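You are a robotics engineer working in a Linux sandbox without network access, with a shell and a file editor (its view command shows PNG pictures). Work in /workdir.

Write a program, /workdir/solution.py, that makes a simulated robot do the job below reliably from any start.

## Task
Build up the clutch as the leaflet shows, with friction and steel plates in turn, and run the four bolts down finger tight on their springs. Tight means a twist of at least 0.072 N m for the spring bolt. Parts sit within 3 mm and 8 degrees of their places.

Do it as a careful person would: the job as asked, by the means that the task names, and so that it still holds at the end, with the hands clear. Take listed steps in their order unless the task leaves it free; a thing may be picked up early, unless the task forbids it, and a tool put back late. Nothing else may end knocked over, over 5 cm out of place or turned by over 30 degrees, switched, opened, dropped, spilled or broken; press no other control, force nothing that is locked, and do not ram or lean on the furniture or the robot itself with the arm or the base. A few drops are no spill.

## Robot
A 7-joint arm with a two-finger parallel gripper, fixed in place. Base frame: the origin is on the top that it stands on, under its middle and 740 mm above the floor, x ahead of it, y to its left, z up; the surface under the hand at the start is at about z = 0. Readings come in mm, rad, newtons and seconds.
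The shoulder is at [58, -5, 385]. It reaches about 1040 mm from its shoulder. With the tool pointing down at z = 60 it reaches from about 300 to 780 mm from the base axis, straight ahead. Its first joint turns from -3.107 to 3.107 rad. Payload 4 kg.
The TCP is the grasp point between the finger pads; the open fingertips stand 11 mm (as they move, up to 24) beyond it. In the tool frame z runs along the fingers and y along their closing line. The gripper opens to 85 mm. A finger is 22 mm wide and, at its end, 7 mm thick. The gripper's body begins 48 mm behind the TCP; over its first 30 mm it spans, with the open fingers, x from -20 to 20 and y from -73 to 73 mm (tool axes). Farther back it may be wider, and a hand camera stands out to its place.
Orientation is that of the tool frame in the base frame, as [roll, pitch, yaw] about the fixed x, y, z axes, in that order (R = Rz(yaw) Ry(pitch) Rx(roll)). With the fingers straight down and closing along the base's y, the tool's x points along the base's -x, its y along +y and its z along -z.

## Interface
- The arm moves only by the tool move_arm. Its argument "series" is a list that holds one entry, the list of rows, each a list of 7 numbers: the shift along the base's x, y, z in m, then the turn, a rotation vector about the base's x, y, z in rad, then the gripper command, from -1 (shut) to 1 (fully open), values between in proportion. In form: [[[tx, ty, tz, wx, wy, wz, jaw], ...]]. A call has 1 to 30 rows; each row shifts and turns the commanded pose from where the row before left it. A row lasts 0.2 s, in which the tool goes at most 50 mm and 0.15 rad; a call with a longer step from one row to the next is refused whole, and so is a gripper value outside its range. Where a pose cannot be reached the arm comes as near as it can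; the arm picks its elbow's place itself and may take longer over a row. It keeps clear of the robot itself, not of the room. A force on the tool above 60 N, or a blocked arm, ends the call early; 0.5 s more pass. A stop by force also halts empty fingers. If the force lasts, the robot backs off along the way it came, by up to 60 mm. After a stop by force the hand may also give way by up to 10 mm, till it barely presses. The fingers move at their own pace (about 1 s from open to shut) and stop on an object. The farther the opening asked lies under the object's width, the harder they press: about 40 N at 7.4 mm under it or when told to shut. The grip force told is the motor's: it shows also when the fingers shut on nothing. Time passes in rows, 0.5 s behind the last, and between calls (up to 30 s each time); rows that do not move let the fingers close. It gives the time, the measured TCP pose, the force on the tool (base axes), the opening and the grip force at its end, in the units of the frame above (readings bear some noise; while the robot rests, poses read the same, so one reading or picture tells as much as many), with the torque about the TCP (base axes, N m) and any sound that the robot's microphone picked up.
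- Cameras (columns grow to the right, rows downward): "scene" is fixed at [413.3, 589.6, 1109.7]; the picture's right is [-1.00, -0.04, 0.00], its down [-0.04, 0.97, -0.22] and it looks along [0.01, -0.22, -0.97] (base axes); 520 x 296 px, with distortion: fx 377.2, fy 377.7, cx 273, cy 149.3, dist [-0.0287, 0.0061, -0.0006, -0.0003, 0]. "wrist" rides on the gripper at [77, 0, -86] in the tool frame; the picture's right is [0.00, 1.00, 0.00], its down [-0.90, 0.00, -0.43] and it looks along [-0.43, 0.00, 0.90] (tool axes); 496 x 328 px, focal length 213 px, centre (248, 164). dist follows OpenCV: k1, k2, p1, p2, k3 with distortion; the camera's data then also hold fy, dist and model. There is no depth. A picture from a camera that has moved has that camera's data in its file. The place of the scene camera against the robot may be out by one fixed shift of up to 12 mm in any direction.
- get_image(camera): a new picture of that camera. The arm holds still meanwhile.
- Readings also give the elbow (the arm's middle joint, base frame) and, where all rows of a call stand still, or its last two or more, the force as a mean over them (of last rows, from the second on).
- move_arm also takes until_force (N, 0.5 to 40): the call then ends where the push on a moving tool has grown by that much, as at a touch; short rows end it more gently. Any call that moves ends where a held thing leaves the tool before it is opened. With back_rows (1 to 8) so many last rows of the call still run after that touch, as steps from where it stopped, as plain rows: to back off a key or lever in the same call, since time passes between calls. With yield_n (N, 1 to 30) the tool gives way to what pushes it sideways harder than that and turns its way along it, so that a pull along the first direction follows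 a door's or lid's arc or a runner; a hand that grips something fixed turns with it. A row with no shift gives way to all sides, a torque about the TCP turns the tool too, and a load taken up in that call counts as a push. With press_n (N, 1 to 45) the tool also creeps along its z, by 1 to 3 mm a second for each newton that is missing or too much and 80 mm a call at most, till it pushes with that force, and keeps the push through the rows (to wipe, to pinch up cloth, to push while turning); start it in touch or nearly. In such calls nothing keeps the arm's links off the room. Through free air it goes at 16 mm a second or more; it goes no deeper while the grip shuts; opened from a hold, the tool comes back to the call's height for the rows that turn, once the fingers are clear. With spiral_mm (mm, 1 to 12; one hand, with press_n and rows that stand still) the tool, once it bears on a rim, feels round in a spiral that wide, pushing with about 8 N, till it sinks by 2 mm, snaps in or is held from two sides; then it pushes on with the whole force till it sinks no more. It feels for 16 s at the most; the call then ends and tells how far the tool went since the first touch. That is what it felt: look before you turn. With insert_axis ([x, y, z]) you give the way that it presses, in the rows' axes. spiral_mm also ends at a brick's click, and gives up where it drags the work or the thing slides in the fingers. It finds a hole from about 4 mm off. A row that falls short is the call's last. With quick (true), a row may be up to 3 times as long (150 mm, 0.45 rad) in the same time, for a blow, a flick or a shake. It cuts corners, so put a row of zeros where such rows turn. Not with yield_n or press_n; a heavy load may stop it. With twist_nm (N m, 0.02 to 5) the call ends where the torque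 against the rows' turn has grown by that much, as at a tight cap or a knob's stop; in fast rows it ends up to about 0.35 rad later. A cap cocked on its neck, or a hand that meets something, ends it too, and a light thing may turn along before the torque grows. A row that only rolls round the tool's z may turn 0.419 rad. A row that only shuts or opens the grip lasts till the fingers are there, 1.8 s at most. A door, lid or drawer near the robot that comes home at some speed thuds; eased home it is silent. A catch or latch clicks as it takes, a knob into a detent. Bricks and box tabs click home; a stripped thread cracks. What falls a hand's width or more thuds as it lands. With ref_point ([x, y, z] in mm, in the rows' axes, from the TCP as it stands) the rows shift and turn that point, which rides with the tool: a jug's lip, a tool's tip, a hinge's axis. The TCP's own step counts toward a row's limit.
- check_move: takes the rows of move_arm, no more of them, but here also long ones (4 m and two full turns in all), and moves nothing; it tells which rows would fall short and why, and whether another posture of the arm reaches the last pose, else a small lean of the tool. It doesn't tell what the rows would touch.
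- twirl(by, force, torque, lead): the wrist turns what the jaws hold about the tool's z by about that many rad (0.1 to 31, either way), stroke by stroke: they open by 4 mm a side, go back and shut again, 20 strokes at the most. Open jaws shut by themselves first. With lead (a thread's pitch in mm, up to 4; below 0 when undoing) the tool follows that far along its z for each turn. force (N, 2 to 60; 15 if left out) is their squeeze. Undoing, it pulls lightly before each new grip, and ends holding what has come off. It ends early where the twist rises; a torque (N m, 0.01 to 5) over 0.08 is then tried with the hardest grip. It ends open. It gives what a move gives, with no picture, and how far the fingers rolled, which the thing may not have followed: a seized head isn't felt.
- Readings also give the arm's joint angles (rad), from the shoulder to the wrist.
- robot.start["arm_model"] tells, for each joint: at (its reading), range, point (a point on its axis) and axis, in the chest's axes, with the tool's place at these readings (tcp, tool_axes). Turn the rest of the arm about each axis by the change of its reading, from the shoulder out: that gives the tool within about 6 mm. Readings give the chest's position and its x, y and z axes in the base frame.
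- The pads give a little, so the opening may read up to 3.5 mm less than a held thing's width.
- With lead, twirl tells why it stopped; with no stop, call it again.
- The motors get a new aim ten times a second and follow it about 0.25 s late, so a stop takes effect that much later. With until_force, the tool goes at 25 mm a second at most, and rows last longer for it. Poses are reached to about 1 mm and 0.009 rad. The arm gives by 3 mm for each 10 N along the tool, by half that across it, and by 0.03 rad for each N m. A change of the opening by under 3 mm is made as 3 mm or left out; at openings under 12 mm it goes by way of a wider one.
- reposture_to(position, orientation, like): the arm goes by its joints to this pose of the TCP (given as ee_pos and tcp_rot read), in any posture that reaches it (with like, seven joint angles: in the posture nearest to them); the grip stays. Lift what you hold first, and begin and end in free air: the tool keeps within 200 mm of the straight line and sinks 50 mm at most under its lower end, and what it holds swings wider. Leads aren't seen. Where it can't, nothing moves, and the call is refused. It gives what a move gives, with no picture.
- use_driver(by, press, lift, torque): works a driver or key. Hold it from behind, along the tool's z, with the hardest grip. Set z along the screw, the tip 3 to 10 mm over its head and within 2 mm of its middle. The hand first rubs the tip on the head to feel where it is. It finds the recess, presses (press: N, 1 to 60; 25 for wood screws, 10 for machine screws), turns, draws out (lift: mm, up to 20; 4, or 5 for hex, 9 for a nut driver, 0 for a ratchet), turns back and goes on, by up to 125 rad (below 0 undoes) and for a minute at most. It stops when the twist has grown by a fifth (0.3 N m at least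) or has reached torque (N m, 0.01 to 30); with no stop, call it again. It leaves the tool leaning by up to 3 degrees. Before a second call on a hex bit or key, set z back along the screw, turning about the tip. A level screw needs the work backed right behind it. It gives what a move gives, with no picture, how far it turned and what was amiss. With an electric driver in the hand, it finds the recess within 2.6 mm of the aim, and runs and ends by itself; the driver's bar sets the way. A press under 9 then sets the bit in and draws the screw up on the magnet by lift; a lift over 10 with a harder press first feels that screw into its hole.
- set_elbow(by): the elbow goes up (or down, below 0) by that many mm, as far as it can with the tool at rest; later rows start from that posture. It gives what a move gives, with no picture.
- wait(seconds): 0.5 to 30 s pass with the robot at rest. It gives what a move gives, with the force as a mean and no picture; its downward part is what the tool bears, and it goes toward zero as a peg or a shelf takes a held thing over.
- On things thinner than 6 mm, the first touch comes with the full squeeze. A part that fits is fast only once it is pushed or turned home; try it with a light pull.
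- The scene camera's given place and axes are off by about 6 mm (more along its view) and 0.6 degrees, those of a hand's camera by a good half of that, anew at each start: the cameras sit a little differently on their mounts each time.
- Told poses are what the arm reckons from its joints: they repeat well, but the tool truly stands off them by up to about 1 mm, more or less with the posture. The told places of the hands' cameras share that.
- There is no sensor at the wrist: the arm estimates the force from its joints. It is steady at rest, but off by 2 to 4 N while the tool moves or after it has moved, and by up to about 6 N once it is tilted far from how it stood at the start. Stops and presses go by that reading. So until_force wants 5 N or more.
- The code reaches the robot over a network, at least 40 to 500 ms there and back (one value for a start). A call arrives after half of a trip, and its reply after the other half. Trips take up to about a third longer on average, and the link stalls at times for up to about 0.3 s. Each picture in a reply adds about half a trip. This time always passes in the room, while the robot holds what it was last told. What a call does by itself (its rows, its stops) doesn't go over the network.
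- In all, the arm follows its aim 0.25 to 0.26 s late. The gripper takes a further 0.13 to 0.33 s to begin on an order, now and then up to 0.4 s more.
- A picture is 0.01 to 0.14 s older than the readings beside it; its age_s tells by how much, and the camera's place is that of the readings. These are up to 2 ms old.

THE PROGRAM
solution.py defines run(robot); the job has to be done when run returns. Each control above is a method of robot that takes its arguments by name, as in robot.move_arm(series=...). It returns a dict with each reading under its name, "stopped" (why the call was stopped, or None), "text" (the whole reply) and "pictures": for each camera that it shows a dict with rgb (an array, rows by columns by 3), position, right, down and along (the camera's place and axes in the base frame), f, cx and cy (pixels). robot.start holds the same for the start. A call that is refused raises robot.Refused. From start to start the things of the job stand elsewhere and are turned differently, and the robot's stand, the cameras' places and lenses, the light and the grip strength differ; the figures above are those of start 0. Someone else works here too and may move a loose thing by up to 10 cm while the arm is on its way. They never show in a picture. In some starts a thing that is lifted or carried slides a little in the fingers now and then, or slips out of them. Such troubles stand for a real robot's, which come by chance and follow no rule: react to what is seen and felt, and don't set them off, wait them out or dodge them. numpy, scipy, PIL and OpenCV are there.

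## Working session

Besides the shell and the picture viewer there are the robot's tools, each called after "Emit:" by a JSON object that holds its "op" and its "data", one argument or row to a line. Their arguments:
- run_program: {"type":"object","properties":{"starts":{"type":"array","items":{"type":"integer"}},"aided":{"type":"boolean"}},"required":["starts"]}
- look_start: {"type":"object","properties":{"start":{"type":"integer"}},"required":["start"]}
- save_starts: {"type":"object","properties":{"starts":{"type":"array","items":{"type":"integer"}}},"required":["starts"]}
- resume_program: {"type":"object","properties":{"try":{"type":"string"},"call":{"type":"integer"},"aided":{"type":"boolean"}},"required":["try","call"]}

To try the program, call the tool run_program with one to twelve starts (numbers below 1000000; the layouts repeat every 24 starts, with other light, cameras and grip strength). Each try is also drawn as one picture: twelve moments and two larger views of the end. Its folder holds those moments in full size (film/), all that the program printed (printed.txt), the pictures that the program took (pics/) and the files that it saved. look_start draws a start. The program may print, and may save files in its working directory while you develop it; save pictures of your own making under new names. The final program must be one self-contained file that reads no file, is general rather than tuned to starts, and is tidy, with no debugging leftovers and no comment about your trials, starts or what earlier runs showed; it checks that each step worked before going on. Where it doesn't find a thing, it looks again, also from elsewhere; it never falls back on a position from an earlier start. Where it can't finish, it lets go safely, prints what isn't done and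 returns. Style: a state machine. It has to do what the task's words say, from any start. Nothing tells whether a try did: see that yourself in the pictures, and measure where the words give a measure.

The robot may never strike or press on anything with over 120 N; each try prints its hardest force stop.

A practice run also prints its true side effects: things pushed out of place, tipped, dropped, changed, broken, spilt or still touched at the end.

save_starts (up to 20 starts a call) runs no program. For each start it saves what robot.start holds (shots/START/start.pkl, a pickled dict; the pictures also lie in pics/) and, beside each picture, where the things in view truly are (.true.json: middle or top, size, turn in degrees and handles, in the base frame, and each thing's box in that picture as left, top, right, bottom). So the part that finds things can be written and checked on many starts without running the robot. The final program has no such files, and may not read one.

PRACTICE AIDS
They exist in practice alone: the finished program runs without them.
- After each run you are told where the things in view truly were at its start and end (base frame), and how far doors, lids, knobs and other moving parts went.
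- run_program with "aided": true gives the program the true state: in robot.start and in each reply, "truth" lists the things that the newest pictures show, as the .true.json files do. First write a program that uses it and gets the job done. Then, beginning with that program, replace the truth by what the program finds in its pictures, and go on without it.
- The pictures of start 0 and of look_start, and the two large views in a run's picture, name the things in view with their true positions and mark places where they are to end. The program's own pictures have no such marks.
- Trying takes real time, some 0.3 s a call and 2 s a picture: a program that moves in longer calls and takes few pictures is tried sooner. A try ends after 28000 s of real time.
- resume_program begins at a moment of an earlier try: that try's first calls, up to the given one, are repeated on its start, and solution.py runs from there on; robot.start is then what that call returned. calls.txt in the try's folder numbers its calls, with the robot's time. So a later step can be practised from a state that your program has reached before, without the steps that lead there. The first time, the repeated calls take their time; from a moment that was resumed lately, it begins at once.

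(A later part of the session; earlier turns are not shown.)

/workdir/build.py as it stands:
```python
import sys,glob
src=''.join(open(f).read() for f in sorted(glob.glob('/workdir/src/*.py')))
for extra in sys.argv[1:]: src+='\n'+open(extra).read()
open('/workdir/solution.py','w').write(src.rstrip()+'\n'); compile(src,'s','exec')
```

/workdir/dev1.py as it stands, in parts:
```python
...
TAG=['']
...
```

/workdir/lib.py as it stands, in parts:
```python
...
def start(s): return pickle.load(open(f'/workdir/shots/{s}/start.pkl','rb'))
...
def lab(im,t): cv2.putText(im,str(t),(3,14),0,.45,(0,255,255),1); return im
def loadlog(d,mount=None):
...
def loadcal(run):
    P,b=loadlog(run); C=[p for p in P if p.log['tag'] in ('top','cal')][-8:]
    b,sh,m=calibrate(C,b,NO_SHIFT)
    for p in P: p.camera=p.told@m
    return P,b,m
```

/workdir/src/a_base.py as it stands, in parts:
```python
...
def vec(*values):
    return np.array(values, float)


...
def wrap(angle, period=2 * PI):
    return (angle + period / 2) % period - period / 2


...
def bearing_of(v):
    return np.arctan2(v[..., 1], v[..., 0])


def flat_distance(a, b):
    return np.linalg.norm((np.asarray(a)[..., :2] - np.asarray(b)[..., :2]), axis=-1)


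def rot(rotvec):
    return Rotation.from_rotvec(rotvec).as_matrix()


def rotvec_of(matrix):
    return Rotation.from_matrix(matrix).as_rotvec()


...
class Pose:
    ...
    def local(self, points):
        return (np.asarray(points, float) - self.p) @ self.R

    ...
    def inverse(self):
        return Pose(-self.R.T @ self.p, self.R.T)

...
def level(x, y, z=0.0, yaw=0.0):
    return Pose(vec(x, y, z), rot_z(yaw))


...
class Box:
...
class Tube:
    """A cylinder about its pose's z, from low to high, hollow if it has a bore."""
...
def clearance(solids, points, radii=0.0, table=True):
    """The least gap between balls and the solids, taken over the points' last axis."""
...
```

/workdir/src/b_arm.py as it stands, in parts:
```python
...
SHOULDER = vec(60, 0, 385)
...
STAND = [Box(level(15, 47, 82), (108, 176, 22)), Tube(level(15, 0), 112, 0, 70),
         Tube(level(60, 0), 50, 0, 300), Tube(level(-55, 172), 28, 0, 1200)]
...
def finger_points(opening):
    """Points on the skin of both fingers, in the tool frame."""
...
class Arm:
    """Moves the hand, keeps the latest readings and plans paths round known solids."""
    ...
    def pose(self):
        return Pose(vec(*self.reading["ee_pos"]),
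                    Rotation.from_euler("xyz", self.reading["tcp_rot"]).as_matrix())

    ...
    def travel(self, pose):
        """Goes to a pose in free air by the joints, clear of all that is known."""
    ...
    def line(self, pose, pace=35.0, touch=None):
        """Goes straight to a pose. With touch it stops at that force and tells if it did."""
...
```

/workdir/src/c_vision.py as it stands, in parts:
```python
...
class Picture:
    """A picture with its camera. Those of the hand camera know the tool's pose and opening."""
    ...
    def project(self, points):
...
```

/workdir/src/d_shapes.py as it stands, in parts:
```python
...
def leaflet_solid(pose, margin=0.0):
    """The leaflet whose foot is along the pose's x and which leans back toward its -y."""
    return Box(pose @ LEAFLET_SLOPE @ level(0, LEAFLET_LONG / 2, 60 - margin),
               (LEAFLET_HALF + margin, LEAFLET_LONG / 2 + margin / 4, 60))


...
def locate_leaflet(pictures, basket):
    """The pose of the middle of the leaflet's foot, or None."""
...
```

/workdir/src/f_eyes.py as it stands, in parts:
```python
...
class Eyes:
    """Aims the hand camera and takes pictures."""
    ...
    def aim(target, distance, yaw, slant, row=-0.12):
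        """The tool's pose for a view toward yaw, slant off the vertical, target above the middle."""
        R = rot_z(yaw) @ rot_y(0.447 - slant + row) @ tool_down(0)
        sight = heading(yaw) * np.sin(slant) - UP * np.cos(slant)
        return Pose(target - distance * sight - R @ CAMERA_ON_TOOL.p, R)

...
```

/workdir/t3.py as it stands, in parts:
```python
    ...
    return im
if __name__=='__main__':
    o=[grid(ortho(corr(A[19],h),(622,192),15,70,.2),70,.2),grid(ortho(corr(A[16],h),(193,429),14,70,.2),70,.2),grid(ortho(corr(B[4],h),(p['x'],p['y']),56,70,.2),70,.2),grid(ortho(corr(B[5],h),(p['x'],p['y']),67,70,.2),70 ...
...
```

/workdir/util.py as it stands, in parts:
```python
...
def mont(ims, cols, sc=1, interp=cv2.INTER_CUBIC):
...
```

```bash
cd /workdir; for d in $(ls -d runs/011*); do echo $d; grep -v '^\s*$' $d/printed.txt | cut -c1-130 | grep -v surveyed; done
```

```text
runs/011_start14
cand [528. -20.   0.] (array([551.9, -29.6,   0. ]), np.float64(135.43353420956836)) 2.8
cal2 [550.84 -28.6    0.  ] 135.26 0.8849301877708233 [-1.11  1.73 -1.98] [0.0017 0.0048 0.003 ] 47.1
done 104.4 [ -15. -154.    4.]
runs/011_start15
cand [372. 276.   0.] (array([365. , 288.9,   0. ]), np.float64(89.82619322773697)) 3.4
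cal2 [369.39 289.58   0.  ] 89.96 0.7857142857142857 [ 0.36 -0.18 -0.86] [-0.0093  0.0048 -0.0018] 57.3
done 126.8 [   2. -156.    6.]
runs/011_start16
cand [ 392. -388.    0.] (array([ 384.4, -371.6,    0. ]), np.float64(-0.6611696469711729)) 2.1
cal2 [ 389.32 -370.28    0.  ] -0.07 0.8271186440677966 [-2.4   1.67  6.66] [-0.005   0.0054 -0.0091] 45.0
done 100.2 [  -1. -158.    4.]
runs/011_start17
cand [376. 356.   0.] (array([372.7, 339.7,   0. ]), np.float64(90.30901075590225)) 2.4
cal2 [370.67 340.88   0.  ] 90.28 0.8613908872901679 [-0.23 -1.76 -7.43] [-0.0023  0.0009 -0.0006] 53.5
done 116.0 [   1. -157.    5.]
runs/011_start18
cand [604.  76.   0.] (array([600.6,  85.8,   0. ]), np.float64(44.98472059336368)) 2.8
cal2 [607.57  84.66   0.  ] 44.99 0.8118045476536042 [ 4.24 -0.33  3.84] [-0.0075  0.0046 -0.0014] 55.8
done 106.1 [  33. -163.    3.]
runs/011_start19
cand [568.  48.   0.] (array([567.3,  55.8,   0. ]), np.float64(44.84901233378014)) 3.6
cal2 [572.76  49.12   0.  ] 44.78 0.7893217893217893 [ 3.05  4.24 -0.6 ] [-0.0093 -0.0006  0.0004] 57.4
done 116.5 [  -3. -163.    6.]
runs/011_start20
cand [280. 220.   0.] (array([288.1, 230.5,   0. ]), np.float64(0.18082503520665696)) 3.1
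cal2 [290.34 230.03   0.  ] 0.12 0.8431752178121975 [0.15 2.37 2.46] [0.0019 0.0022 0.0022] 50.0
steel plate [64.0, 272.0, 13.0] reposture_to was refused: it found no way there; nothing moved
clutch pressure plate [-51.0, 275.0, 21.0] reposture_to was refused: it found no way there; nothing moved
done 98.4 [  97. -144.    3.]
runs/011_start21
cand [540.   4.   0.] (array([534.8,  16.6,   0. ]), np.float64(45.089804314790754)) 3.4
cal2 [537.73  13.57   0.  ] 45.06 0.7781520692974013 [-1.34  0.94  1.04] [-0.0069  0.0069  0.0029] 55.2
done 117.6 [ -49. -163.    5.]
runs/011_start22
cand [500.  44.   0.] (array([479.4,  44.3,   0. ]), np.float64(135.10465297463378)) 2.5
cal2 [481.21  42.29   0.  ] 134.91 0.89937106918239 [1.12 1.92 4.08] [ 0.0007 -0.0008  0.002 ] 58.2
done 132.1 [  -1. -158.    4.]
runs/011_start23
cand [360. 332.   0.] (array([369.5, 338.6,   0. ]), np.float64(90.37745583971329)) 2.2
cal2 [370.6  339.56   0.  ] 90.27 0.7815369743837602 [ 0.1  -3.   -0.05] [-0.0082  0.0024  0.0023] 52.3
done 108.3 [  16. -143.    6.]
runs/011_start5
cand [396. 432.   0.] (array([371.4, 436.1,   0. ]), np.float64(90.14985869043265)) 3.0
cal2 [369.69 439.57   0.  ] 90.24 0.8271428571428572 [ -0.06   3.32 -11.67] [ 0.0089  0.0059 -0.0004] 54.3
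done 94.5 [  32. -147.    4.]
runs/011_start8
cand [560.  -8.   0.] (array([545.4, -32.9,   0. ]), np.float64(134.84672264431643)) 3.3
cal2 [551.63 -29.73   0.  ] 134.9 0.8081730769230769 [ 6.05 -0.13 -4.1 ] [-0.0008  0.0017 -0.0009] 53.4
done 104.5 [  -2. -159.    4.]
```

```bash
cd /workdir
cat >> lib.py <<'E'
import os
def rundir(s): return sorted(glob.glob(f'/workdir/runs/0[01][0-9]_start{s}'),key=lambda d:(os.path.basename(d)[:3] in ('009','010','011'),d))[-1]
def dataset(s):
    P,b=loadlog(rundir(s)); 
    T=[]
    for p in P:
        for t in p.log['truth'] or []:
            if all(t['name']!=u['name'] or flat_distance(t['centre'],u['centre'])>5 for u in T): T.append(t)
    return P,b,T
E
cat > t7.py <<'E'
from lib import *
seen=set()
for s in range(24):
    P,b,T=dataset(s)
    o=[]
    for t in T:
        if t['name'] not in seen: seen.add(t['name']); print('   ',t['name'],t['size'],t['foot_top_z'],[k for k in t if k not in('name','centre','size','yaw','tilt','foot_top_z','box')],b.local(t['centre']).round(),round(wrap(t['yaw']-np.degrees(b.yaw),360)))
        if t['name'] in('spring bolt','lifter pin','clutch pressure plate'): o.append((t['name'][0],*b.local(t['centre']).round().astype(int).tolist(),t['tilt']))
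    print(s,' '.join('%s(%d,%d,%d|%d)'%x for x in sorted(o)))
E
python t7.py
```

```text
    friction plate [124.0, 124.0, 3.0] [12.0, 15.0] [] [396. 112.  14.] -158
    steel plate [111.0, 111.0, 2.0] [12.0, 14.0] [] [-191.  195.   13.] -176
    clutch pressure plate [110.0, 110.0, 18.0] [-1.0, 42.0] [] [-366.  171.   21.] 125
    release bearing [26.0, 26.0, 8.0] [20.0, 28.0] [] [-92. 165.  24.] -175
    lifter pin [15.0, 15.0, 23.0] [0.0, 23.0] [] [128.  65.  12.] -117
    clutch spring [17.0, 17.0, 27.0] [20.0, 47.0] [] [ 91. 180.  34.] -175
    spring bolt [19.0, 19.0, 23.0] [-6.0, 26.0] [] [197. 309.  10.] -14
0 c(-366,171,21|9) l(128,65,12|0) s(18,-131,10|112) s(197,309,10|112)
1 c(-402,33,22|1) l(80,-104,12|0) s(-93,63,12|180) s(-91,-87,10|112) s(-38,267,10|107) s(112,10,10|113)
2 c(-297,-161,9|0) l(18,272,12|0) s(-87,248,10|107) s(61,271,10|107) s(109,-36,10|107) s(210,228,10|107)
3 c(-204,16,23|0) l(23,296,12|0) s(-28,-125,10|112) s(92,68,10|112)
4 c(-291,61,23|0) l(-70,23,20|1) s(-21,-126,10|112) s(114,-34,10|107)
5 c(-316,-16,22|1) l(-73,-114,12|0) s(20,304,10|112) s(130,283,10|112)
    spring block [216.0, 80.0, 27.0] [0.0, 27.0] [] [ -1. 149.  14.] -180
    clutch leaflet [420.0, 193.0, 265.0] [0.0, 265.0] [] [  23. -252.  133.] -179
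    friction plate rest [280.0, 220.0, 12.0] [0.0, 12.0] [] [290.  37.   6.] 177
    steel plate rest [270.0, 220.0, 12.0] [0.0, 12.0] [] [-288.   90.    6.] -172
    mainshaft [20.0, 20.0, 89.0] [6.0, 95.0] [] [-496.  -67.   51.] -180
    kick pinion [29.0, 29.0, 10.0] [0.0, 10.0] [] [-506.   18.    5.] -180
    countershaft [15.0, 15.0, 89.0] [6.0, 95.0] [] [-546.  -67.   51.] -180
    medium mainshaft gear [32.0, 32.0, 16.0] [0.0, 16.0] [] [-506.  148.    8.] -180
    shift fork [55.0, 34.0, 16.0] [0.0, 16.0] [] [-566.   58.    8.] -90
    shaft block [210.0, 44.0, 17.0] [0.0, 17.0] [] [-576.  -67.    9.] -180
6 c(-363,-87,9|0) l(-26,212,12|0) s(-96,73,10|107) s(-65,319,10|107) s(-59,277,10|112) s(132,260,10|112)
7 c(-246,115,23|0) l(92,84,12|0) s(-109,30,10|112) s(108,231,10|112)
    small mainshaft gear [26.0, 26.0, 16.0] [0.0, 16.0] [] [-579.  147.    8.] -180
8 c(-368,214,23|0) l(16,288,12|0) s(18,-119,10|112) s(68,-115,10|107) s(70,-47,18|107) s(112,255,10|112)
9 c(-229,135,23|0) l(66,237,12|0) s(-104,254,10|107) s(89,306,10|112)
10 c(-364,63,20|12) l(23,-109,12|180) s(-43,258,10|112) s(8,254,10|107)
11 c(-443,164,17|8) l(40,294,12|0) s(-131,-83,10|112) s(-1,300,10|112)
12 c(-321,-161,9|0) l(-23,295,12|0) s(-86,23,12|180) s(-49,-93,10|112) s(100,-57,10|107) s(122,31,10|113)
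    gearbox leaflet [420.0, 193.0, 265.0] [0.0, 265.0] [] [-840. -253.  133.] 180
    largest countershaft gear [58.0, 58.0, 16.0] [0.0, 16.0] [] [-1054.   141.     8.] 180
    small countershaft gear [46.0, 46.0, 16.0] [0.0, 16.0] [] [-1154.   141.     8.] 180
    large countershaft gear [52.0, 52.0, 16.0] [0.0, 16.0] [] [-1154.    51.     8.] 180
    large mainshaft gear [42.0, 42.0, 13.0] [0.0, 13.0] [] [-654.  150.    7.] 180
    shift drum [30.0, 30.0, 80.0] [6.0, 86.0] [] [-600.  -65.   46.] 180
13 c(-187,-25,23|0) l(77,247,12|0) s(-141,261,10|112) s(-56,-117,10|107) s(18,230,10|112) s(113,-27,10|112)
    label feeder [120.0, 118.0, 75.0] [0.0, 75.0] [] [705.  40.  38.] 180
    address label [90.0, 70.0, 0.0] [75.0, 76.0] [] [705.  88.  75.] 180
14 c(-338,13,19|10) l(69,228,12|0) s(-122,47,10|107) s(9,224,10|107) s(81,295,10|107) s(107,217,10|112)
15 c(-279,24,19|11) l(-15,-132,12|0) s(-6,273,10|112) s(85,-86,10|113) s(88,25,12|180) s(166,308,10|112)
16 c(-301,-73,15|7) l(115,16,12|0) s(25,-118,10|107) s(28,277,10|112) s(34,99,7|61) s(89,33,12|180)
17 c(-388,69,20|9) l(14,264,12|0) s(-98,276,10|107) s(-93,64,10|112) s(-91,-72,12|180) s(-83,-115,10|107)
18 c(-411,-143,16|7) l(91,-95,12|0) s(-126,70,10|107) s(-74,279,10|107) s(-12,285,10|112) s(145,271,10|112)
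19 c(-212,133,23|0) l(-16,86,12|0) s(-96,237,10|107) s(-71,-116,10|112) s(103,24,7|60) s(122,268,10|107)
20 c(-341,46,21|0) l(-5,-111,12|0) s(-94,61,10|112) s(51,224,10|112)
21 c(-107,4,19|2) l(-3,245,12|0) s(-85,280,10|107) s(52,259,10|112) s(63,86,10|112) s(100,250,10|112)
22 c(-368,-101,17|8) l(-81,-97,12|0) s(-87,97,7|61) s(18,-128,10|112) s(49,92,10|112) s(92,2,7|61)
23 c(-169,-40,23|0) l(-64,-105,12|0) s(1,209,10|107) s(57,61,18|112) s(100,-85,10|112)
```

```bash
cd /workdir && cat > t7.py <<'E'
from lib import *
def ortho(p,pose,hx,hy,z,res):
    x,y=np.meshgrid(np.arange(-hx,hx+1e-6,res),np.arange(hy,-hy-1e-6,-res))
    uv=p.project(pose(np.stack([x,y,0*x+z],-1))).astype(np.float32)
    im=np.clip(cv2.remap(p.rgb,uv,None,cv2.INTER_CUBIC),0,255).astype(np.uint8)[...,::-1].copy()
    return im
def ticks(im,hx,hy,res,step):
    for v in np.arange(-(hx//step)*step,hx,step): cv2.line(im,(int((v+hx)/res),0),(int((v+hx)/res),8),(0,255,0)); cv2.putText(im,'%d'%v,(int((v+hx)/res)-8,20),0,.35,(0,255,0))
    for v in np.arange(-(hy//step)*step,hy,step): cv2.line(im,(0,int((hy-v)/res)),(8,int((hy-v)/res)),(0,255,0)); cv2.putText(im,'%d'%v,(10,int((hy-v)/res)+4),0,.35,(0,255,0))
    return im
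if __name__=='__main__':
  ims=[]
  P,b,T=dataset(14)
  S=[t for t in T if t['name'] in('clutch spring','release bearing')]; c=np.mean([t['centre'] for t in S],0); pose=level(*c[:2],0,np.radians(S[0]['yaw']))
  for p in P:
    if p.log['tag'][0] in('clutch spring','release bearing'): ims.append(ticks(ortho(p,pose,120,75,20,.3),120,75,.3,10))
  P,b,T=dataset(13)
  for n in('friction plate rest','steel plate rest'):
    t=[t for t in T+dataset(6)[2] if t['name']==n][0]; pose=level(*t['centre'][:2],0,np.radians(t['yaw']))
    Q=P if t in T else dataset(6)[0]
    p=min([p for p in Q if p.log['tag']=='survey'],key=lambda p:flat_distance(p.camera.p,pose.p)); ims.append(ticks(ortho(p,pose,160,140,12,.45),160,140,.45,20))
  cv2.imwrite('v/a.png',mont(ims,2))
E
python t7.py; sed -n '2,11p' t7.py >> lib.py
```

```text
(no output)
```

View /workdir/v/a.png

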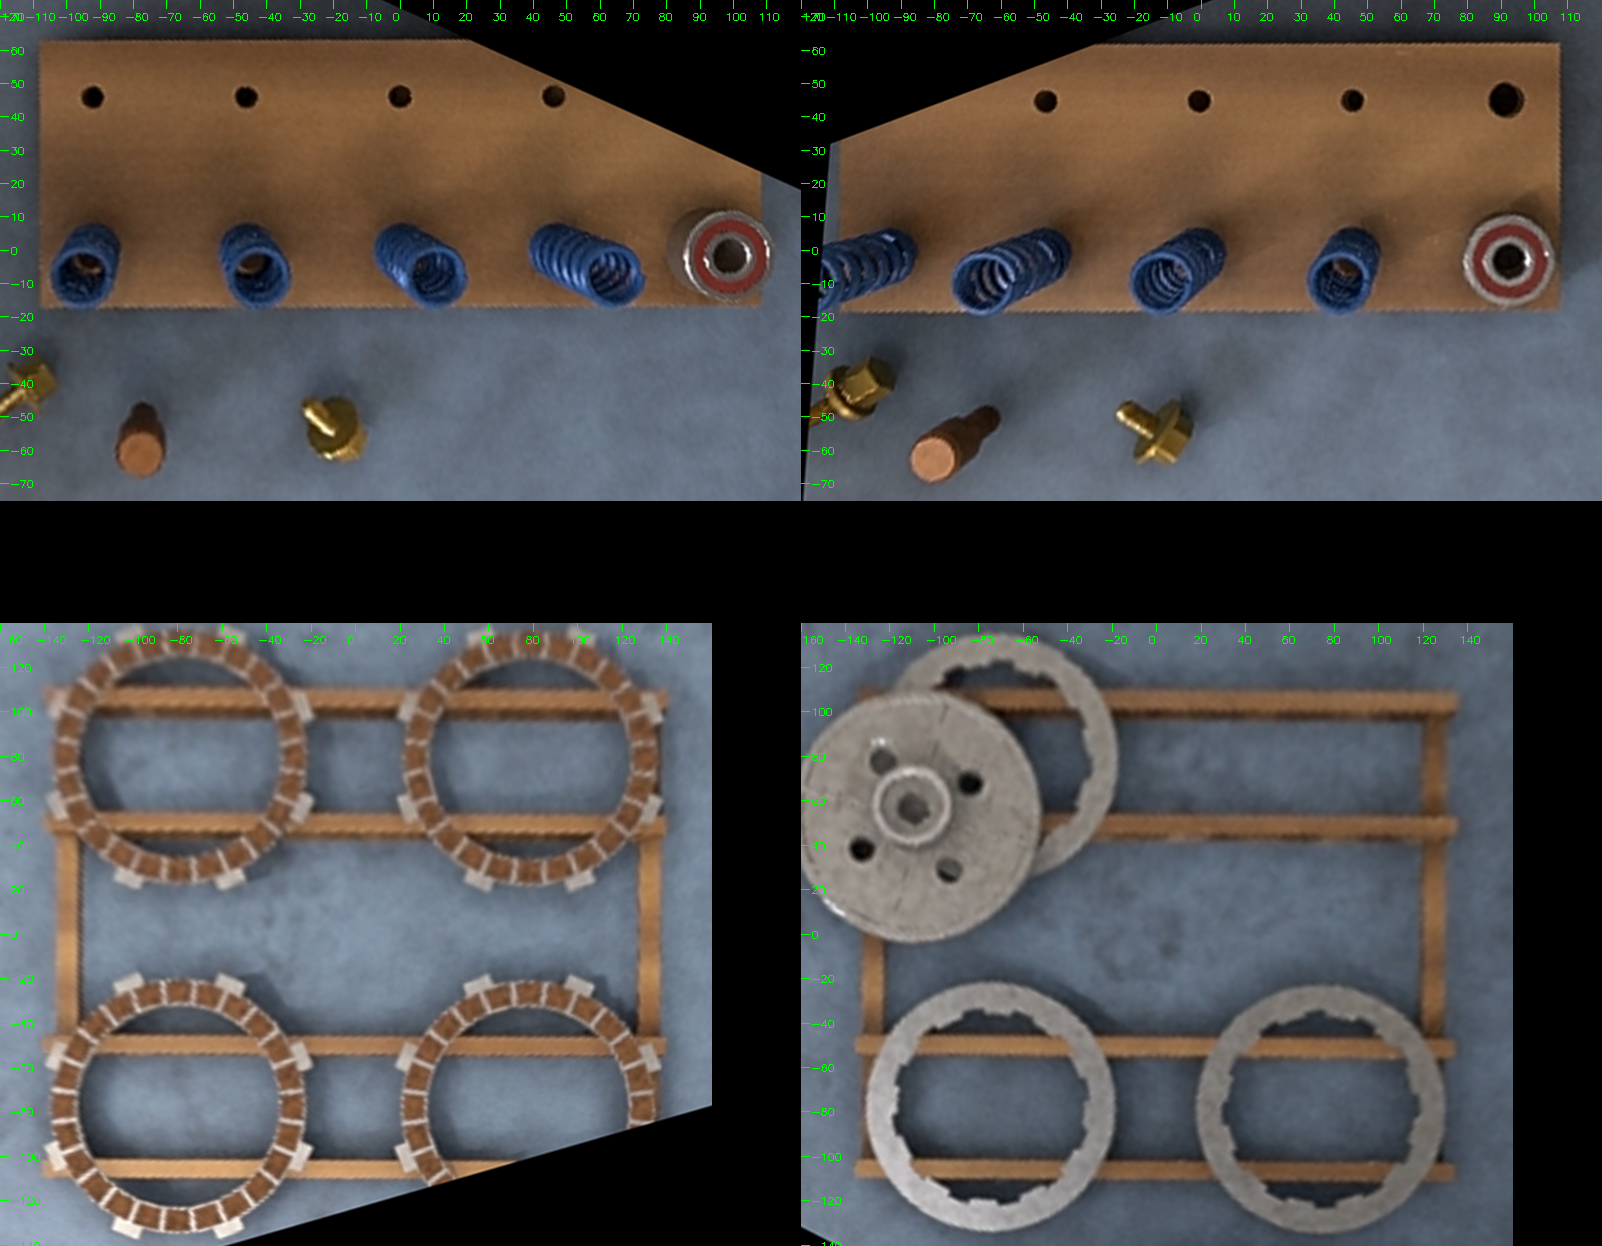

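```bash
cd /workdir
python - <<'E'
from lib import *
import pickle
K={}
for s in range(24):
    if s in (0,3): P,b,m=loadcal(rundir(s))
    else: P,b=loadlog(rundir(s)); m=P[0].told.inverse@P[0].camera
    _,_,T=dataset(s)
    lf=locate_leaflet(P[:13],b)
    K[s]=dict(start=np.round(start(s)['ee_pos'][:2]).tolist(),b=[*b.p[:2].round(2).tolist(),round(b.yaw,4)],m=np.r_[m.p,rotvec_of(m.R)].round(4).tolist(),mat=P[0].log['mat'] if P[0].log['mat'] is not None else P[-1].log['mat'],lf=lf and [*lf.p[:2].round(1).tolist(),round(lf.yaw,3)],T=[(t['name'],t['centre'],t['yaw'],t['tilt']) for t in T])
    K[s]['mat']=np.round(K[s]['mat']).tolist()
    print(s,K[s]['mat'],lf and ((b.inverse@lf).p.round(),round(np.degrees(wrap(lf.yaw-b.yaw)),1)))
open('known.py','w').write('KNOWN='+repr(K)+'\n')
E
cat > devbase.py <<'E'
import pickle
LOG=[]; TAG=['']
def snap(self):
    r=self.arm.robot.get_image(camera="wrist"); data=r["pictures"]["wrist"]
    LOG.append(dict(data={k:v for k,v in data.items() if k!='rgb'},tool=(self.arm.pose.p,self.arm.pose.R),opening=self.arm.opening,mount=(self.mount.p,self.mount.R),mat=self.mat,truth=r.get('truth'),q=self.arm.joints,time=self.arm.reading['time'],tag=TAG[0]))
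    return Picture(data, self.mount, self.arm.pose, self.arm.opening, self.mat)
Eyes.snap=snap
np.set_printoptions(suppress=True,linewidth=200)
def run(robot):
    try: body(robot)
    except Exception:
        import traceback; print(traceback.format_exc())
    pickle.dump(LOG,open('log.pkl','wb'))
    print('\n'*40+' '*3000)
def setup(robot,s=None):
    arm=Arm(robot); eyes=Eyes(arm)
    if s is None: s=min(KNOWN,key=lambda s:flat_distance(KNOWN[s]['start'],arm.pose.p))
    k=KNOWN[s]; b=level(*k['b'][:2],0,k['b'][2]); eyes.mount=Pose(vec(*k['m'][:3]),rot(k['m'][3:])); eyes.mat=vec(*k['mat'])
    sol=STAND+[leaflet_solid(level(*k['lf'][:2],2,k['lf'][2])),Tube(b,75,0,68),Tube(b,34,0,87),Box(b@level(-900,-67,0),(430,25,100)),Box(b@level(-840,-260,0),(220,110,270)),Box(b@level(0,160,0),(115,45,47))]
    arm.solids=lambda:sol
    return s,k,arm,eyes,b
def pr(arm,tag=''):
    r=arm.reading; print(tag,r['time'],r['ee_pos'],r['tcp_rot'],'w',r['grip_width'],r['grasp_force'],'F',r['contact_force'],'M',r['moment'],(r['stopped'] or '')[:90],{k:v for k,v in r.items() if k not in ('stopped','text','time','ee_pos','tcp_rot','contact_force','moment','grip_width','grasp_force','joint angles','elbow',"joints allow a turn about the tool's z of",'chest position','chest axes','truth','pictures') and not k.startswith('stopped') and not k.startswith('hardest')} or '')
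def tr(name,near=None,d=70):
    out=[t for t in LOG[-1]['truth'] or [] if name in t['name'] and (near is None or flat_distance(t['centre'],near)<d)]
    for t in out: print('   T',t['name'],t['centre'],t['yaw'],t['tilt'])
    return out
E
cat > e4.py <<'E'
def body(robot):
    s,k,arm,eyes,b=setup(robot)
    names={14:['lifter pin','spring bolt','release bearing'],12:['clutch pressure plate'],7:['clutch pressure plate']}[s]
    for n in names:
        L=[t for t in k['T'] if t[0]==n]; t=max(L,key=lambda t:b.local(t[1])[1]); c=vec(*t[1]); out=bearing_of(c-SHOULDER)
        for dy,sl,d in ((0,.45,145),(1.5,.8,150),(-1.5,.8,150),(0,1.1,150),(0,0,135),(2.6,.7,150),(-2.6,.7,150)):
            TAG[0]=(n,t[1],t[2],t[3],sl)
            try:
                pose=eyes.aim(c,d+10*('plate' in n),out+dy,sl,-.05)
                g=clearance(arm.solids(),pose(finger_points(85)))
                if g<12+10*('plate' in n): print('skip',n,dy,sl,g); continue
                arm.travel(pose); eyes.snap()
            except Trouble as e: print(n,dy,sl,e)
E
python build.py known.py devbase.py e4.py
```

```text
Traceback (most recent call last):
  File "<stdin>", line 1, in <module>
  File "/workdir/lib.py", line 50
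    if __name__=='__main__':
                            ^
IndentationError: expected an indented block after 'if' statement on line 50
Traceback (most recent call last):
  File "/workdir/build.py", line 3, in <module>
    for extra in sys.argv[1:]: src+='\n'+open(extra).read()
                                         ~~~~^^^^^^^
FileNotFoundError: [Errno 2] No such file or directory: 'known.py'
```

Emit:
{"op": "run_program", "data": {
  "starts": [14,12,7],
  "aided": true
}}

```text
start 14: the program ran to its end; ended at 105 s after 52 calls; force stops 0; side effects: none; picture: runs/012_start14/film.png
truly, at the start (base frame, mm): friction plate middle [202.0, 226.0, 14.0], turned -39.0 degrees; steel plate middle [640.0, -281.0, 13.0], turned -35.0 degrees; friction plate middle [276.0, 89.0, 14.0], turned -39.0 degrees; steel plate middle [742.0, -388.0, 13.0], turned -13.0 degrees; friction plate middle [340.0, 300.0, 14.0], turned -39.0 degrees; steel plate middle [753.0, -173.0, 13.0], turned 9.0 degrees; friction plate middle [413.0, 162.0, 14.0], turned -39.0 degrees; clutch pressure plate middle [782.0, -276.0, 19.0], turned -45.0 degrees; release bearing middle [507.0, -215.0, 24.0], turned -43.0 degrees; lifter pin middle [342.0, -142.0, 12.0], turned 95.0 degrees; clutch spring middle [373.0, -89.0, 34.0], turned -43.0 degrees; clutch spring middle [406.0, -121.0, 34.0], turned -43.0 degrees; clutch spring middle [440.0, -152.0, 34.0], turned -43.0 degrees; clutch spring middle [473.0, -184.0, 34.0], turned -43.0 degrees; spring bolt middle [322.0, -107.0, 10.0], turned -66.0 degrees; spring bolt middle [604.0, -148.0, 10.0], turned 16.0 degrees
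truly, at the end (base frame, mm): friction plate middle [202.0, 226.0, 14.0], turned -39.0 degrees; steel plate middle [640.0, -281.0, 13.0], turned -35.0 degrees; friction plate middle [276.0, 89.0, 14.0], turned -39.0 degrees; steel plate middle [742.0, -388.0, 13.0], turned -13.0 degrees; friction plate middle [340.0, 300.0, 14.0], turned -39.0 degrees; steel plate middle [753.0, -173.0, 13.0], turned 9.0 degrees; friction plate middle [413.0, 162.0, 14.0], turned -39.0 degrees; clutch pressure plate middle [782.0, -276.0, 19.0], turned -45.0 degrees; release bearing middle [507.0, -215.0, 24.0], turned -43.0 degrees; clutch spring middle [373.0, -89.0, 34.0], turned -43.0 degrees; spring bolt middle [604.0, -148.0, 10.0], turned 16.0 degrees; steel plate rest middle [747.0, -280.0, 6.0], turned -46.0 degrees; mainshaft middle [948.0, -332.0, 51.0], turned -45.0 degrees; kick pinion middle [894.0, -400.0, 5.0], turned -45.0 degrees; clutch leaflet middle [741.0, 137.0, 133.0], turned -46.0 degrees; countershaft middle [983.0, -368.0, 51.0], turned -45.0 degrees

start 12: the program ran to its end; ended at 100 s after 50 calls; force stops 0; side effects: none; picture: runs/012_start12/film.png
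truly, at the start (base frame, mm): friction plate middle [613.0, 430.0, 14.0], turned -127.0 degrees; steel plate middle [261.0, -57.0, 13.0], turned -122.0 degrees; friction plate middle [479.0, 351.0, 14.0], turned -127.0 degrees; steel plate middle [161.0, -166.0, 13.0], turned -100.0 degrees; friction plate middle [693.0, 296.0, 14.0], turned -127.0 degrees; steel plate middle [376.0, -163.0, 13.0], turned -78.0 degrees; friction plate middle [559.0, 216.0, 14.0], turned -127.0 degrees; clutch pressure plate middle [353.0, -326.0, 9.0], turned -28.0 degrees; release bearing middle [293.0, 56.0, 24.0], turned -134.0 degrees; lifter pin middle [242.0, 207.0, 12.0], turned -36.0 degrees; clutch spring middle [421.0, 188.0, 34.0], turned -134.0 degrees; clutch spring middle [389.0, 155.0, 34.0], turned -134.0 degrees; clutch spring middle [357.0, 122.0, 34.0], turned -134.0 degrees; clutch spring middle [325.0, 89.0, 34.0], turned -134.0 degrees; spring bolt middle [389.0, -30.0, 12.0], turned -102.0 degrees; spring bolt middle [531.0, 123.0, 10.0], turned 161.0 degrees
truly, at the end (base frame, mm): friction plate middle [613.0, 430.0, 14.0], turned -127.0 degrees; steel plate middle [261.0, -57.0, 13.0], turned -122.0 degrees; friction plate middle [479.0, 351.0, 14.0], turned -127.0 degrees; steel plate middle [161.0, -166.0, 13.0], turned -100.0 degrees; friction plate middle [693.0, 296.0, 14.0], turned -127.0 degrees; steel plate middle [376.0, -163.0, 13.0], turned -78.0 degrees; friction plate middle [559.0, 216.0, 14.0], turned -127.0 degrees; clutch pressure plate middle [353.0, -326.0, 9.0], turned -28.0 degrees; release bearing middle [293.0, 56.0, 24.0], turned -134.0 degrees; lifter pin middle [242.0, 207.0, 12.0], turned -36.0 degrees; clutch spring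 middle [421.0, 188.0, 34.0], turned -134.0 degrees; clutch spring middle [389.0, 155.0, 34.0], turned -134.0 degrees; clutch spring middle [357.0, 122.0, 34.0], turned -134.0 degrees; clutch spring middle [325.0, 89.0, 34.0], turned -134.0 degrees; spring bolt middle [389.0, -30.0, 12.0], turned -102.0 degrees; spring bolt middle [497.0, -86.0, 10.0], turned -45.0 degrees

start 7: the program ran to its end; ended at 100 s after 47 calls; force stops 0; side effects: none; picture: runs/012_start7/film.png
truly, at the start (base frame, mm): friction plate middle [16.0, 259.0, 14.0], turned 12.0 degrees; steel plate middle [644.0, 174.0, 13.0], turned 17.0 degrees; friction plate middle [170.0, 232.0, 14.0], turned 12.0 degrees; steel plate middle [791.0, 189.0, 13.0], turned 39.0 degrees; friction plate middle [43.0, 413.0, 14.0], turned 12.0 degrees; steel plate middle [628.0, 329.0, 13.0], turned 61.0 degrees; friction plate middle [197.0, 385.0, 14.0], turned 12.0 degrees; clutch pressure plate middle [656.0, 257.0, 23.0], turned 121.0 degrees; release bearing middle [502.0, 197.0, 24.0], turned 0.0 degrees; lifter pin middle [318.0, 286.0, 12.0], turned 161.0 degrees; clutch spring middle [318.0, 197.0, 34.0], turned 0.0 degrees; clutch spring middle [364.0, 197.0, 34.0], turned 0.0 degrees; clutch spring middle [410.0, 197.0, 34.0], turned 0.0 degrees; clutch spring middle [456.0, 197.0, 34.0], turned 0.0 degrees; spring bolt middle [303.0, 139.0, 10.0], turned -114.0 degrees; spring bolt middle [519.0, 341.0, 10.0], turned 147.0 degrees
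truly, at the end (base frame, mm): friction plate middle [16.0, 259.0, 14.0], turned 12.0 degrees; steel plate middle [644.0, 174.0, 13.0], turned 17.0 degrees; steel plate middle [791.0, 189.0, 13.0], turned 39.0 degrees; friction plate middle [43.0, 413.0, 14.0], turned 12.0 degrees; steel plate middle [628.0, 329.0, 13.0], turned 61.0 degrees; friction plate middle [197.0, 385.0, 14.0], turned 12.0 degrees; clutch pressure plate middle [656.0, 257.0, 23.0], turned 121.0 degrees; release bearing middle [502.0, 197.0, 24.0], turned 0.0 degrees; clutch spring middle [318.0, 197.0, 34.0], turned 0.0 degrees; clutch spring middle [364.0, 197.0, 34.0], turned 0.0 degrees; clutch spring middle [410.0, 197.0, 34.0], turned 0.0 degrees; clutch spring middle [456.0, 197.0, 34.0], turned 0.0 degrees; spring bolt middle [303.0, 139.0, 10.0], turned -114.0 degrees; spring bolt middle [519.0, 341.0, 10.0], turned 147.0 degrees; spring bolt middle [530.0, 102.0, 10.0], turned -105.0 degrees; spring bolt middle [359.0, 139.0, 10.0], turned 124.0 degrees
```

```bash
cd /workdir && for d in $(ls -d runs/012*); do echo $d; grep -v '^\s*$' $d/printed.txt | cut -c1-130 ; done
sed -i "s/def rundir(s): .*/def rundir(s): return sorted(d for d in glob.glob(f'\/workdir\/runs\/*_start{s}') if os.path.basename(d)[:3] in ('009','010','011'))[-1]/" lib.py
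cat > t7.py <<'E'
from lib import *
ims=[]
for s in (14,12,7):
    P,_=loadlog(f'runs/012_start{s}')
    for p in P:
        c=p.project(vec(*p.log['tag'][1])); r=85 if 'plate' in p.log['tag'][0] else 30
        im=cv2.getRectSubPix(np.clip(p.rgb[...,::-1]*1.3,0,255).astype(np.uint8),(2*r,2*r),(float(c[0]),float(c[1])))
        ims.append(lab(cv2.resize(im,(300,300),interpolation=cv2.INTER_CUBIC),len(ims)))
cv2.imwrite('v/a.png',mont(ims,6))
E
python t7.py
```

```text
runs/012_start12
cand [460.  20.   0.] (array([462.8,  15.1,   0. ]), np.float64(45.23458837389177)) 2.5
cal2 [466.28  14.73   0.  ] 44.94 0.8540462427745664 [-4.48  0.78 -2.89] [-0.002   0.0022  0.0073] 46.3
surveyed 66.1
done 99.7 [  -2. -156.    4.]
runs/012_start14
cand [528. -20.   0.] (array([551.8, -29.6,   0. ]), np.float64(135.37952424023106)) 2.7
cal2 [550.87 -28.61   0.  ] 135.17 0.888354186717998 [-1.1   1.73 -2.  ] [0.0016 0.0046 0.0043] 47.2
surveyed 66.9
done 104.9 [ -15. -155.    4.]
runs/012_start7
cand [404. 376.   0.] (array([408.7, 365.2,   0. ]), np.float64(0.42480457490754114)) 3.0
cal2 [409.68 370.83   0.  ] -179.76 0.8997107039537127 [ 4.08 -0.88  1.06] [0.0024 0.0035 0.0045] 53.9
surveyed 71.9
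done 99.7 [   0. -158.    5.]Traceback (most recent call last):
  File "/workdir/t7.py", line 1, in <module>
    from lib import *
  File "/workdir/lib.py", line 50
    if __name__=='__main__':
                            ^
IndentationError: expected an indented block after 'if' statement on line 50
```

View /workdir/v/a.png

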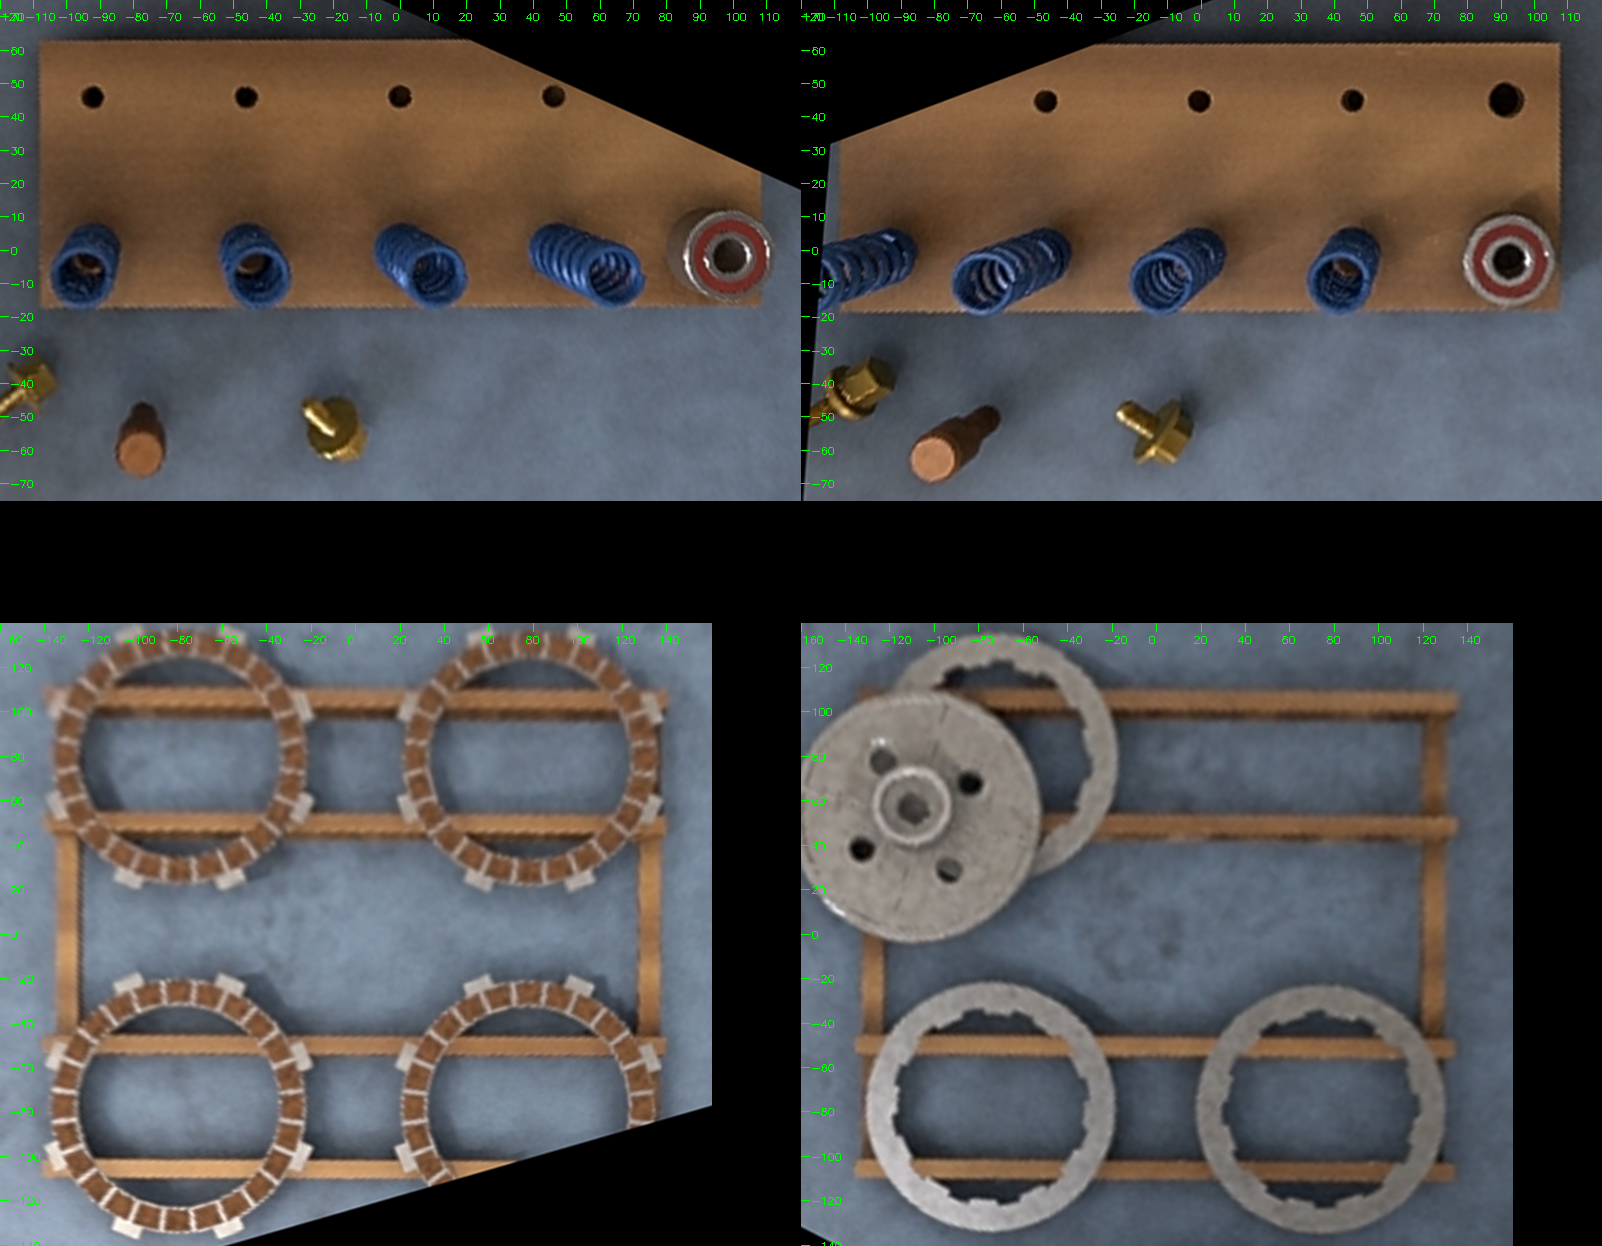

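```bash
cd /workdir && sed -i "/^if __name__=='__main__':/d" lib.py && cat > t8.py <<'E'
from lib import *
K={}
for s in range(24):
    if s in (0,3): P,b,m=loadcal(rundir(s))
    else: P,b=loadlog(rundir(s)); m=P[0].told.inverse@P[0].camera
    _,_,T=dataset(s)
    lf=locate_leaflet(P[:13],b)
    K[s]=dict(start=np.round(start(s)['ee_pos'][:2]).tolist(),b=[*b.p[:2].round(2).tolist(),round(b.yaw,4)],m=np.r_[m.p,rotvec_of(m.R)].round(4).tolist(),mat=P[-1].log['mat'],lf=lf and [*lf.p[:2].round(1).tolist(),round(lf.yaw,3)],T=[(t['name'],t['centre'],t['yaw'],t['tilt']) for t in T])
    K[s]['mat']=np.round(K[s]['mat']).tolist()
    print(s,K[s]['mat'],lf and ((b.inverse@lf).p.round().tolist(),round(np.degrees(wrap(lf.yaw-b.yaw)),1)),end='; ')
open('known.py','w').write('KNOWN='+repr(K)+'\n')
E
python t8.py && python build.py known.py devbase.py e4.py && echo OK
```

```text
0 [88.0, 99.0, 112.0] ([-32.0, -157.0, 3.0], np.float64(-1.3)); 1 [77.0, 84.0, 89.0] ([-8.0, -161.0, 3.0], np.float64(-0.2)); 2 [101.0, 105.0, 110.0] ([-0.0, -157.0, 4.0], np.float64(-0.1)); 3 [89.0, 94.0, 98.0] ([-76.0, -157.0, 4.0], np.float64(-1.1)); 4 [78.0, 87.0, 98.0] ([-15.0, -159.0, 5.0], np.float64(1.2)); 5 [89.0, 97.0, 105.0] ([33.0, -147.0, 4.0], np.float64(-1.9)); 6 [68.0, 72.0, 78.0] ([23.0, -154.0, 4.0], np.float64(0.5)); 7 [100.0, 107.0, 116.0] ([-0.0, -158.0, 4.0], np.float64(0.0)); 8 [90.0, 101.0, 113.0] ([-0.0, -158.0, 4.0], np.float64(0.0)); 9 [73.0, 80.0, 84.0] ([-34.0, -164.0, 4.0], np.float64(-0.2)); 10 [82.0, 88.0, 98.0] ([16.0, -158.0, 4.0], np.float64(0.2)); 11 [86.0, 89.0, 97.0] ([1.0, -163.0, 6.0], np.float64(-0.6)); 12 [89.0, 92.0, 97.0] ([-2.0, -155.0, 4.0], np.float64(-0.6)); 13 [109.0, 122.0, 139.0] ([1.0, -158.0, 5.0], np.float64(-1.0)); 14 [80.0, 88.0, 99.0] ([-16.0, -154.0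, 4.0], np.float64(-0.9)); 15 [91.0, 101.0, 111.0] ([0.0, -157.0, 5.0], np.float64(-0.1)); 16 [127.0, 135.0, 145.0] ([0.0, -157.0, 5.0], np.float64(-0.1)); 17 [78.0, 85.0, 95.0] ([0.0, -157.0, 5.0], np.float64(-0.1)); 18 [90.0, 97.0, 104.0] ([30.0, -162.0, 4.0], np.float64(-0.7)); 19 [80.0, 87.0, 95.0] ([-4.0, -163.0, 5.0], np.float64(-0.5)); 20 [77.0, 84.0, 93.0] ([98.0, -144.0, 3.0], np.float64(0.1)); 21 [86.0, 96.0, 103.0] ([-49.0, -163.0, 5.0], np.float64(-0.6)); 22 [90.0, 95.0, 97.0] ([-0.0, -158.0, 4.0], np.float64(0.0)); 23 [100.0, 107.0, 114.0] ([15.0, -144.0, 5.0], np.float64(-0.0)); OK
```

Emit:
{"op": "run_program", "data": {
  "starts": [14,12],
  "aided": true
}}

```text
start 14: the program ran to its end; ended at 106 s after 39 calls; force stops 0; side effects: none; picture: runs/013_start14/film.png
truly, at the start (base frame, mm): friction plate middle [202.0, 226.0, 14.0], turned -39.0 degrees; steel plate middle [640.0, -281.0, 13.0], turned -35.0 degrees; friction plate middle [276.0, 89.0, 14.0], turned -39.0 degrees; steel plate middle [742.0, -388.0, 13.0], turned -13.0 degrees; friction plate middle [340.0, 300.0, 14.0], turned -39.0 degrees; steel plate middle [753.0, -173.0, 13.0], turned 9.0 degrees; friction plate middle [413.0, 162.0, 14.0], turned -39.0 degrees; clutch pressure plate middle [782.0, -276.0, 19.0], turned -45.0 degrees; release bearing middle [507.0, -215.0, 24.0], turned -43.0 degrees; lifter pin middle [342.0, -142.0, 12.0], turned 95.0 degrees; clutch spring middle [373.0, -89.0, 34.0], turned -43.0 degrees; clutch spring middle [406.0, -121.0, 34.0], turned -43.0 degrees; clutch spring middle [440.0, -152.0, 34.0], turned -43.0 degrees; clutch spring middle [473.0, -184.0, 34.0], turned -43.0 degrees; spring bolt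 middle [322.0, -107.0, 10.0], turned -66.0 degrees; spring bolt middle [604.0, -148.0, 10.0], turned 16.0 degrees
truly, at the end (base frame, mm): friction plate middle [202.0, 226.0, 14.0], turned -39.0 degrees; steel plate middle [640.0, -281.0, 13.0], turned -35.0 degrees; friction plate middle [276.0, 89.0, 14.0], turned -39.0 degrees; steel plate middle [742.0, -388.0, 13.0], turned -13.0 degrees; friction plate middle [340.0, 300.0, 14.0], turned -39.0 degrees; steel plate middle [753.0, -173.0, 13.0], turned 9.0 degrees; clutch pressure plate middle [782.0, -276.0, 19.0], turned -45.0 degrees; release bearing middle [507.0, -215.0, 24.0], turned -43.0 degrees; lifter pin middle [342.0, -142.0, 12.0], turned 95.0 degrees; clutch spring middle [373.0, -89.0, 34.0], turned -43.0 degrees; clutch spring middle [440.0, -152.0, 34.0], turned -43.0 degrees; clutch spring middle [473.0, -184.0, 34.0], turned -43.0 degrees; spring bolt middle [286.0, -181.0, 10.0], turned 41.0 degrees; spring bolt middle [387.0, -181.0, 10.0], turned -89.0 degrees; spring block middle [455.0, -136.0, 14.0], turned -43.0 degrees; steel plate rest middle [747.0, -280.0, 6.0], turned -46.0 degrees

start 12: the program ran to its end; ended at 30 s after 13 calls; force stops 1, the hardest at 72 N; side effects: none; picture: runs/013_start12/film.png
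truly, at the start (base frame, mm): friction plate middle [613.0, 430.0, 14.0], turned -127.0 degrees; steel plate middle [261.0, -57.0, 13.0], turned -122.0 degrees; friction plate middle [479.0, 351.0, 14.0], turned -127.0 degrees; steel plate middle [161.0, -166.0, 13.0], turned -100.0 degrees; friction plate middle [693.0, 296.0, 14.0], turned -127.0 degrees; steel plate middle [376.0, -163.0, 13.0], turned -78.0 degrees; friction plate middle [559.0, 216.0, 14.0], turned -127.0 degrees; clutch pressure plate middle [353.0, -326.0, 9.0], turned -28.0 degrees; release bearing middle [293.0, 56.0, 24.0], turned -134.0 degrees; lifter pin middle [242.0, 207.0, 12.0], turned -36.0 degrees; clutch spring middle [421.0, 188.0, 34.0], turned -134.0 degrees; clutch spring middle [389.0, 155.0, 34.0], turned -134.0 degrees; clutch spring middle [357.0, 122.0, 34.0], turned -134.0 degrees; clutch spring middle [325.0, 89.0, 34.0], turned -134.0 degrees; spring bolt middle [389.0, -30.0, 12.0], turned -102.0 degrees; spring bolt middle [531.0, 123.0, 10.0], turned 161.0 degrees
truly, at the end (base frame, mm): friction plate middle [613.0, 430.0, 14.0], turned -127.0 degrees; steel plate middle [261.0, -57.0, 13.0], turned -122.0 degrees; friction plate middle [479.0, 351.0, 14.0], turned -127.0 degrees; steel plate middle [161.0, -166.0, 13.0], turned -100.0 degrees; friction plate middle [693.0, 296.0, 14.0], turned -127.0 degrees; steel plate middle [376.0, -163.0, 13.0], turned -78.0 degrees; friction plate middle [559.0, 216.0, 14.0], turned -127.0 degrees; clutch pressure plate middle [353.0, -326.0, 9.0], turned -28.0 degrees; release bearing middle [293.0, 56.0, 24.0], turned -134.0 degrees; lifter pin middle [242.0, 207.0, 12.0], turned -36.0 degrees; clutch spring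 middle [421.0, 188.0, 34.0], turned -134.0 degrees; clutch spring middle [389.0, 155.0, 34.0], turned -134.0 degrees; clutch spring middle [357.0, 122.0, 34.0], turned -134.0 degrees; clutch spring middle [325.0, 89.0, 34.0], turned -134.0 degrees; steel plate rest middle [268.0, -165.0, 6.0], turned -133.0 degrees; mainshaft middle [163.0, -382.0, 51.0], turned -135.0 degrees
```

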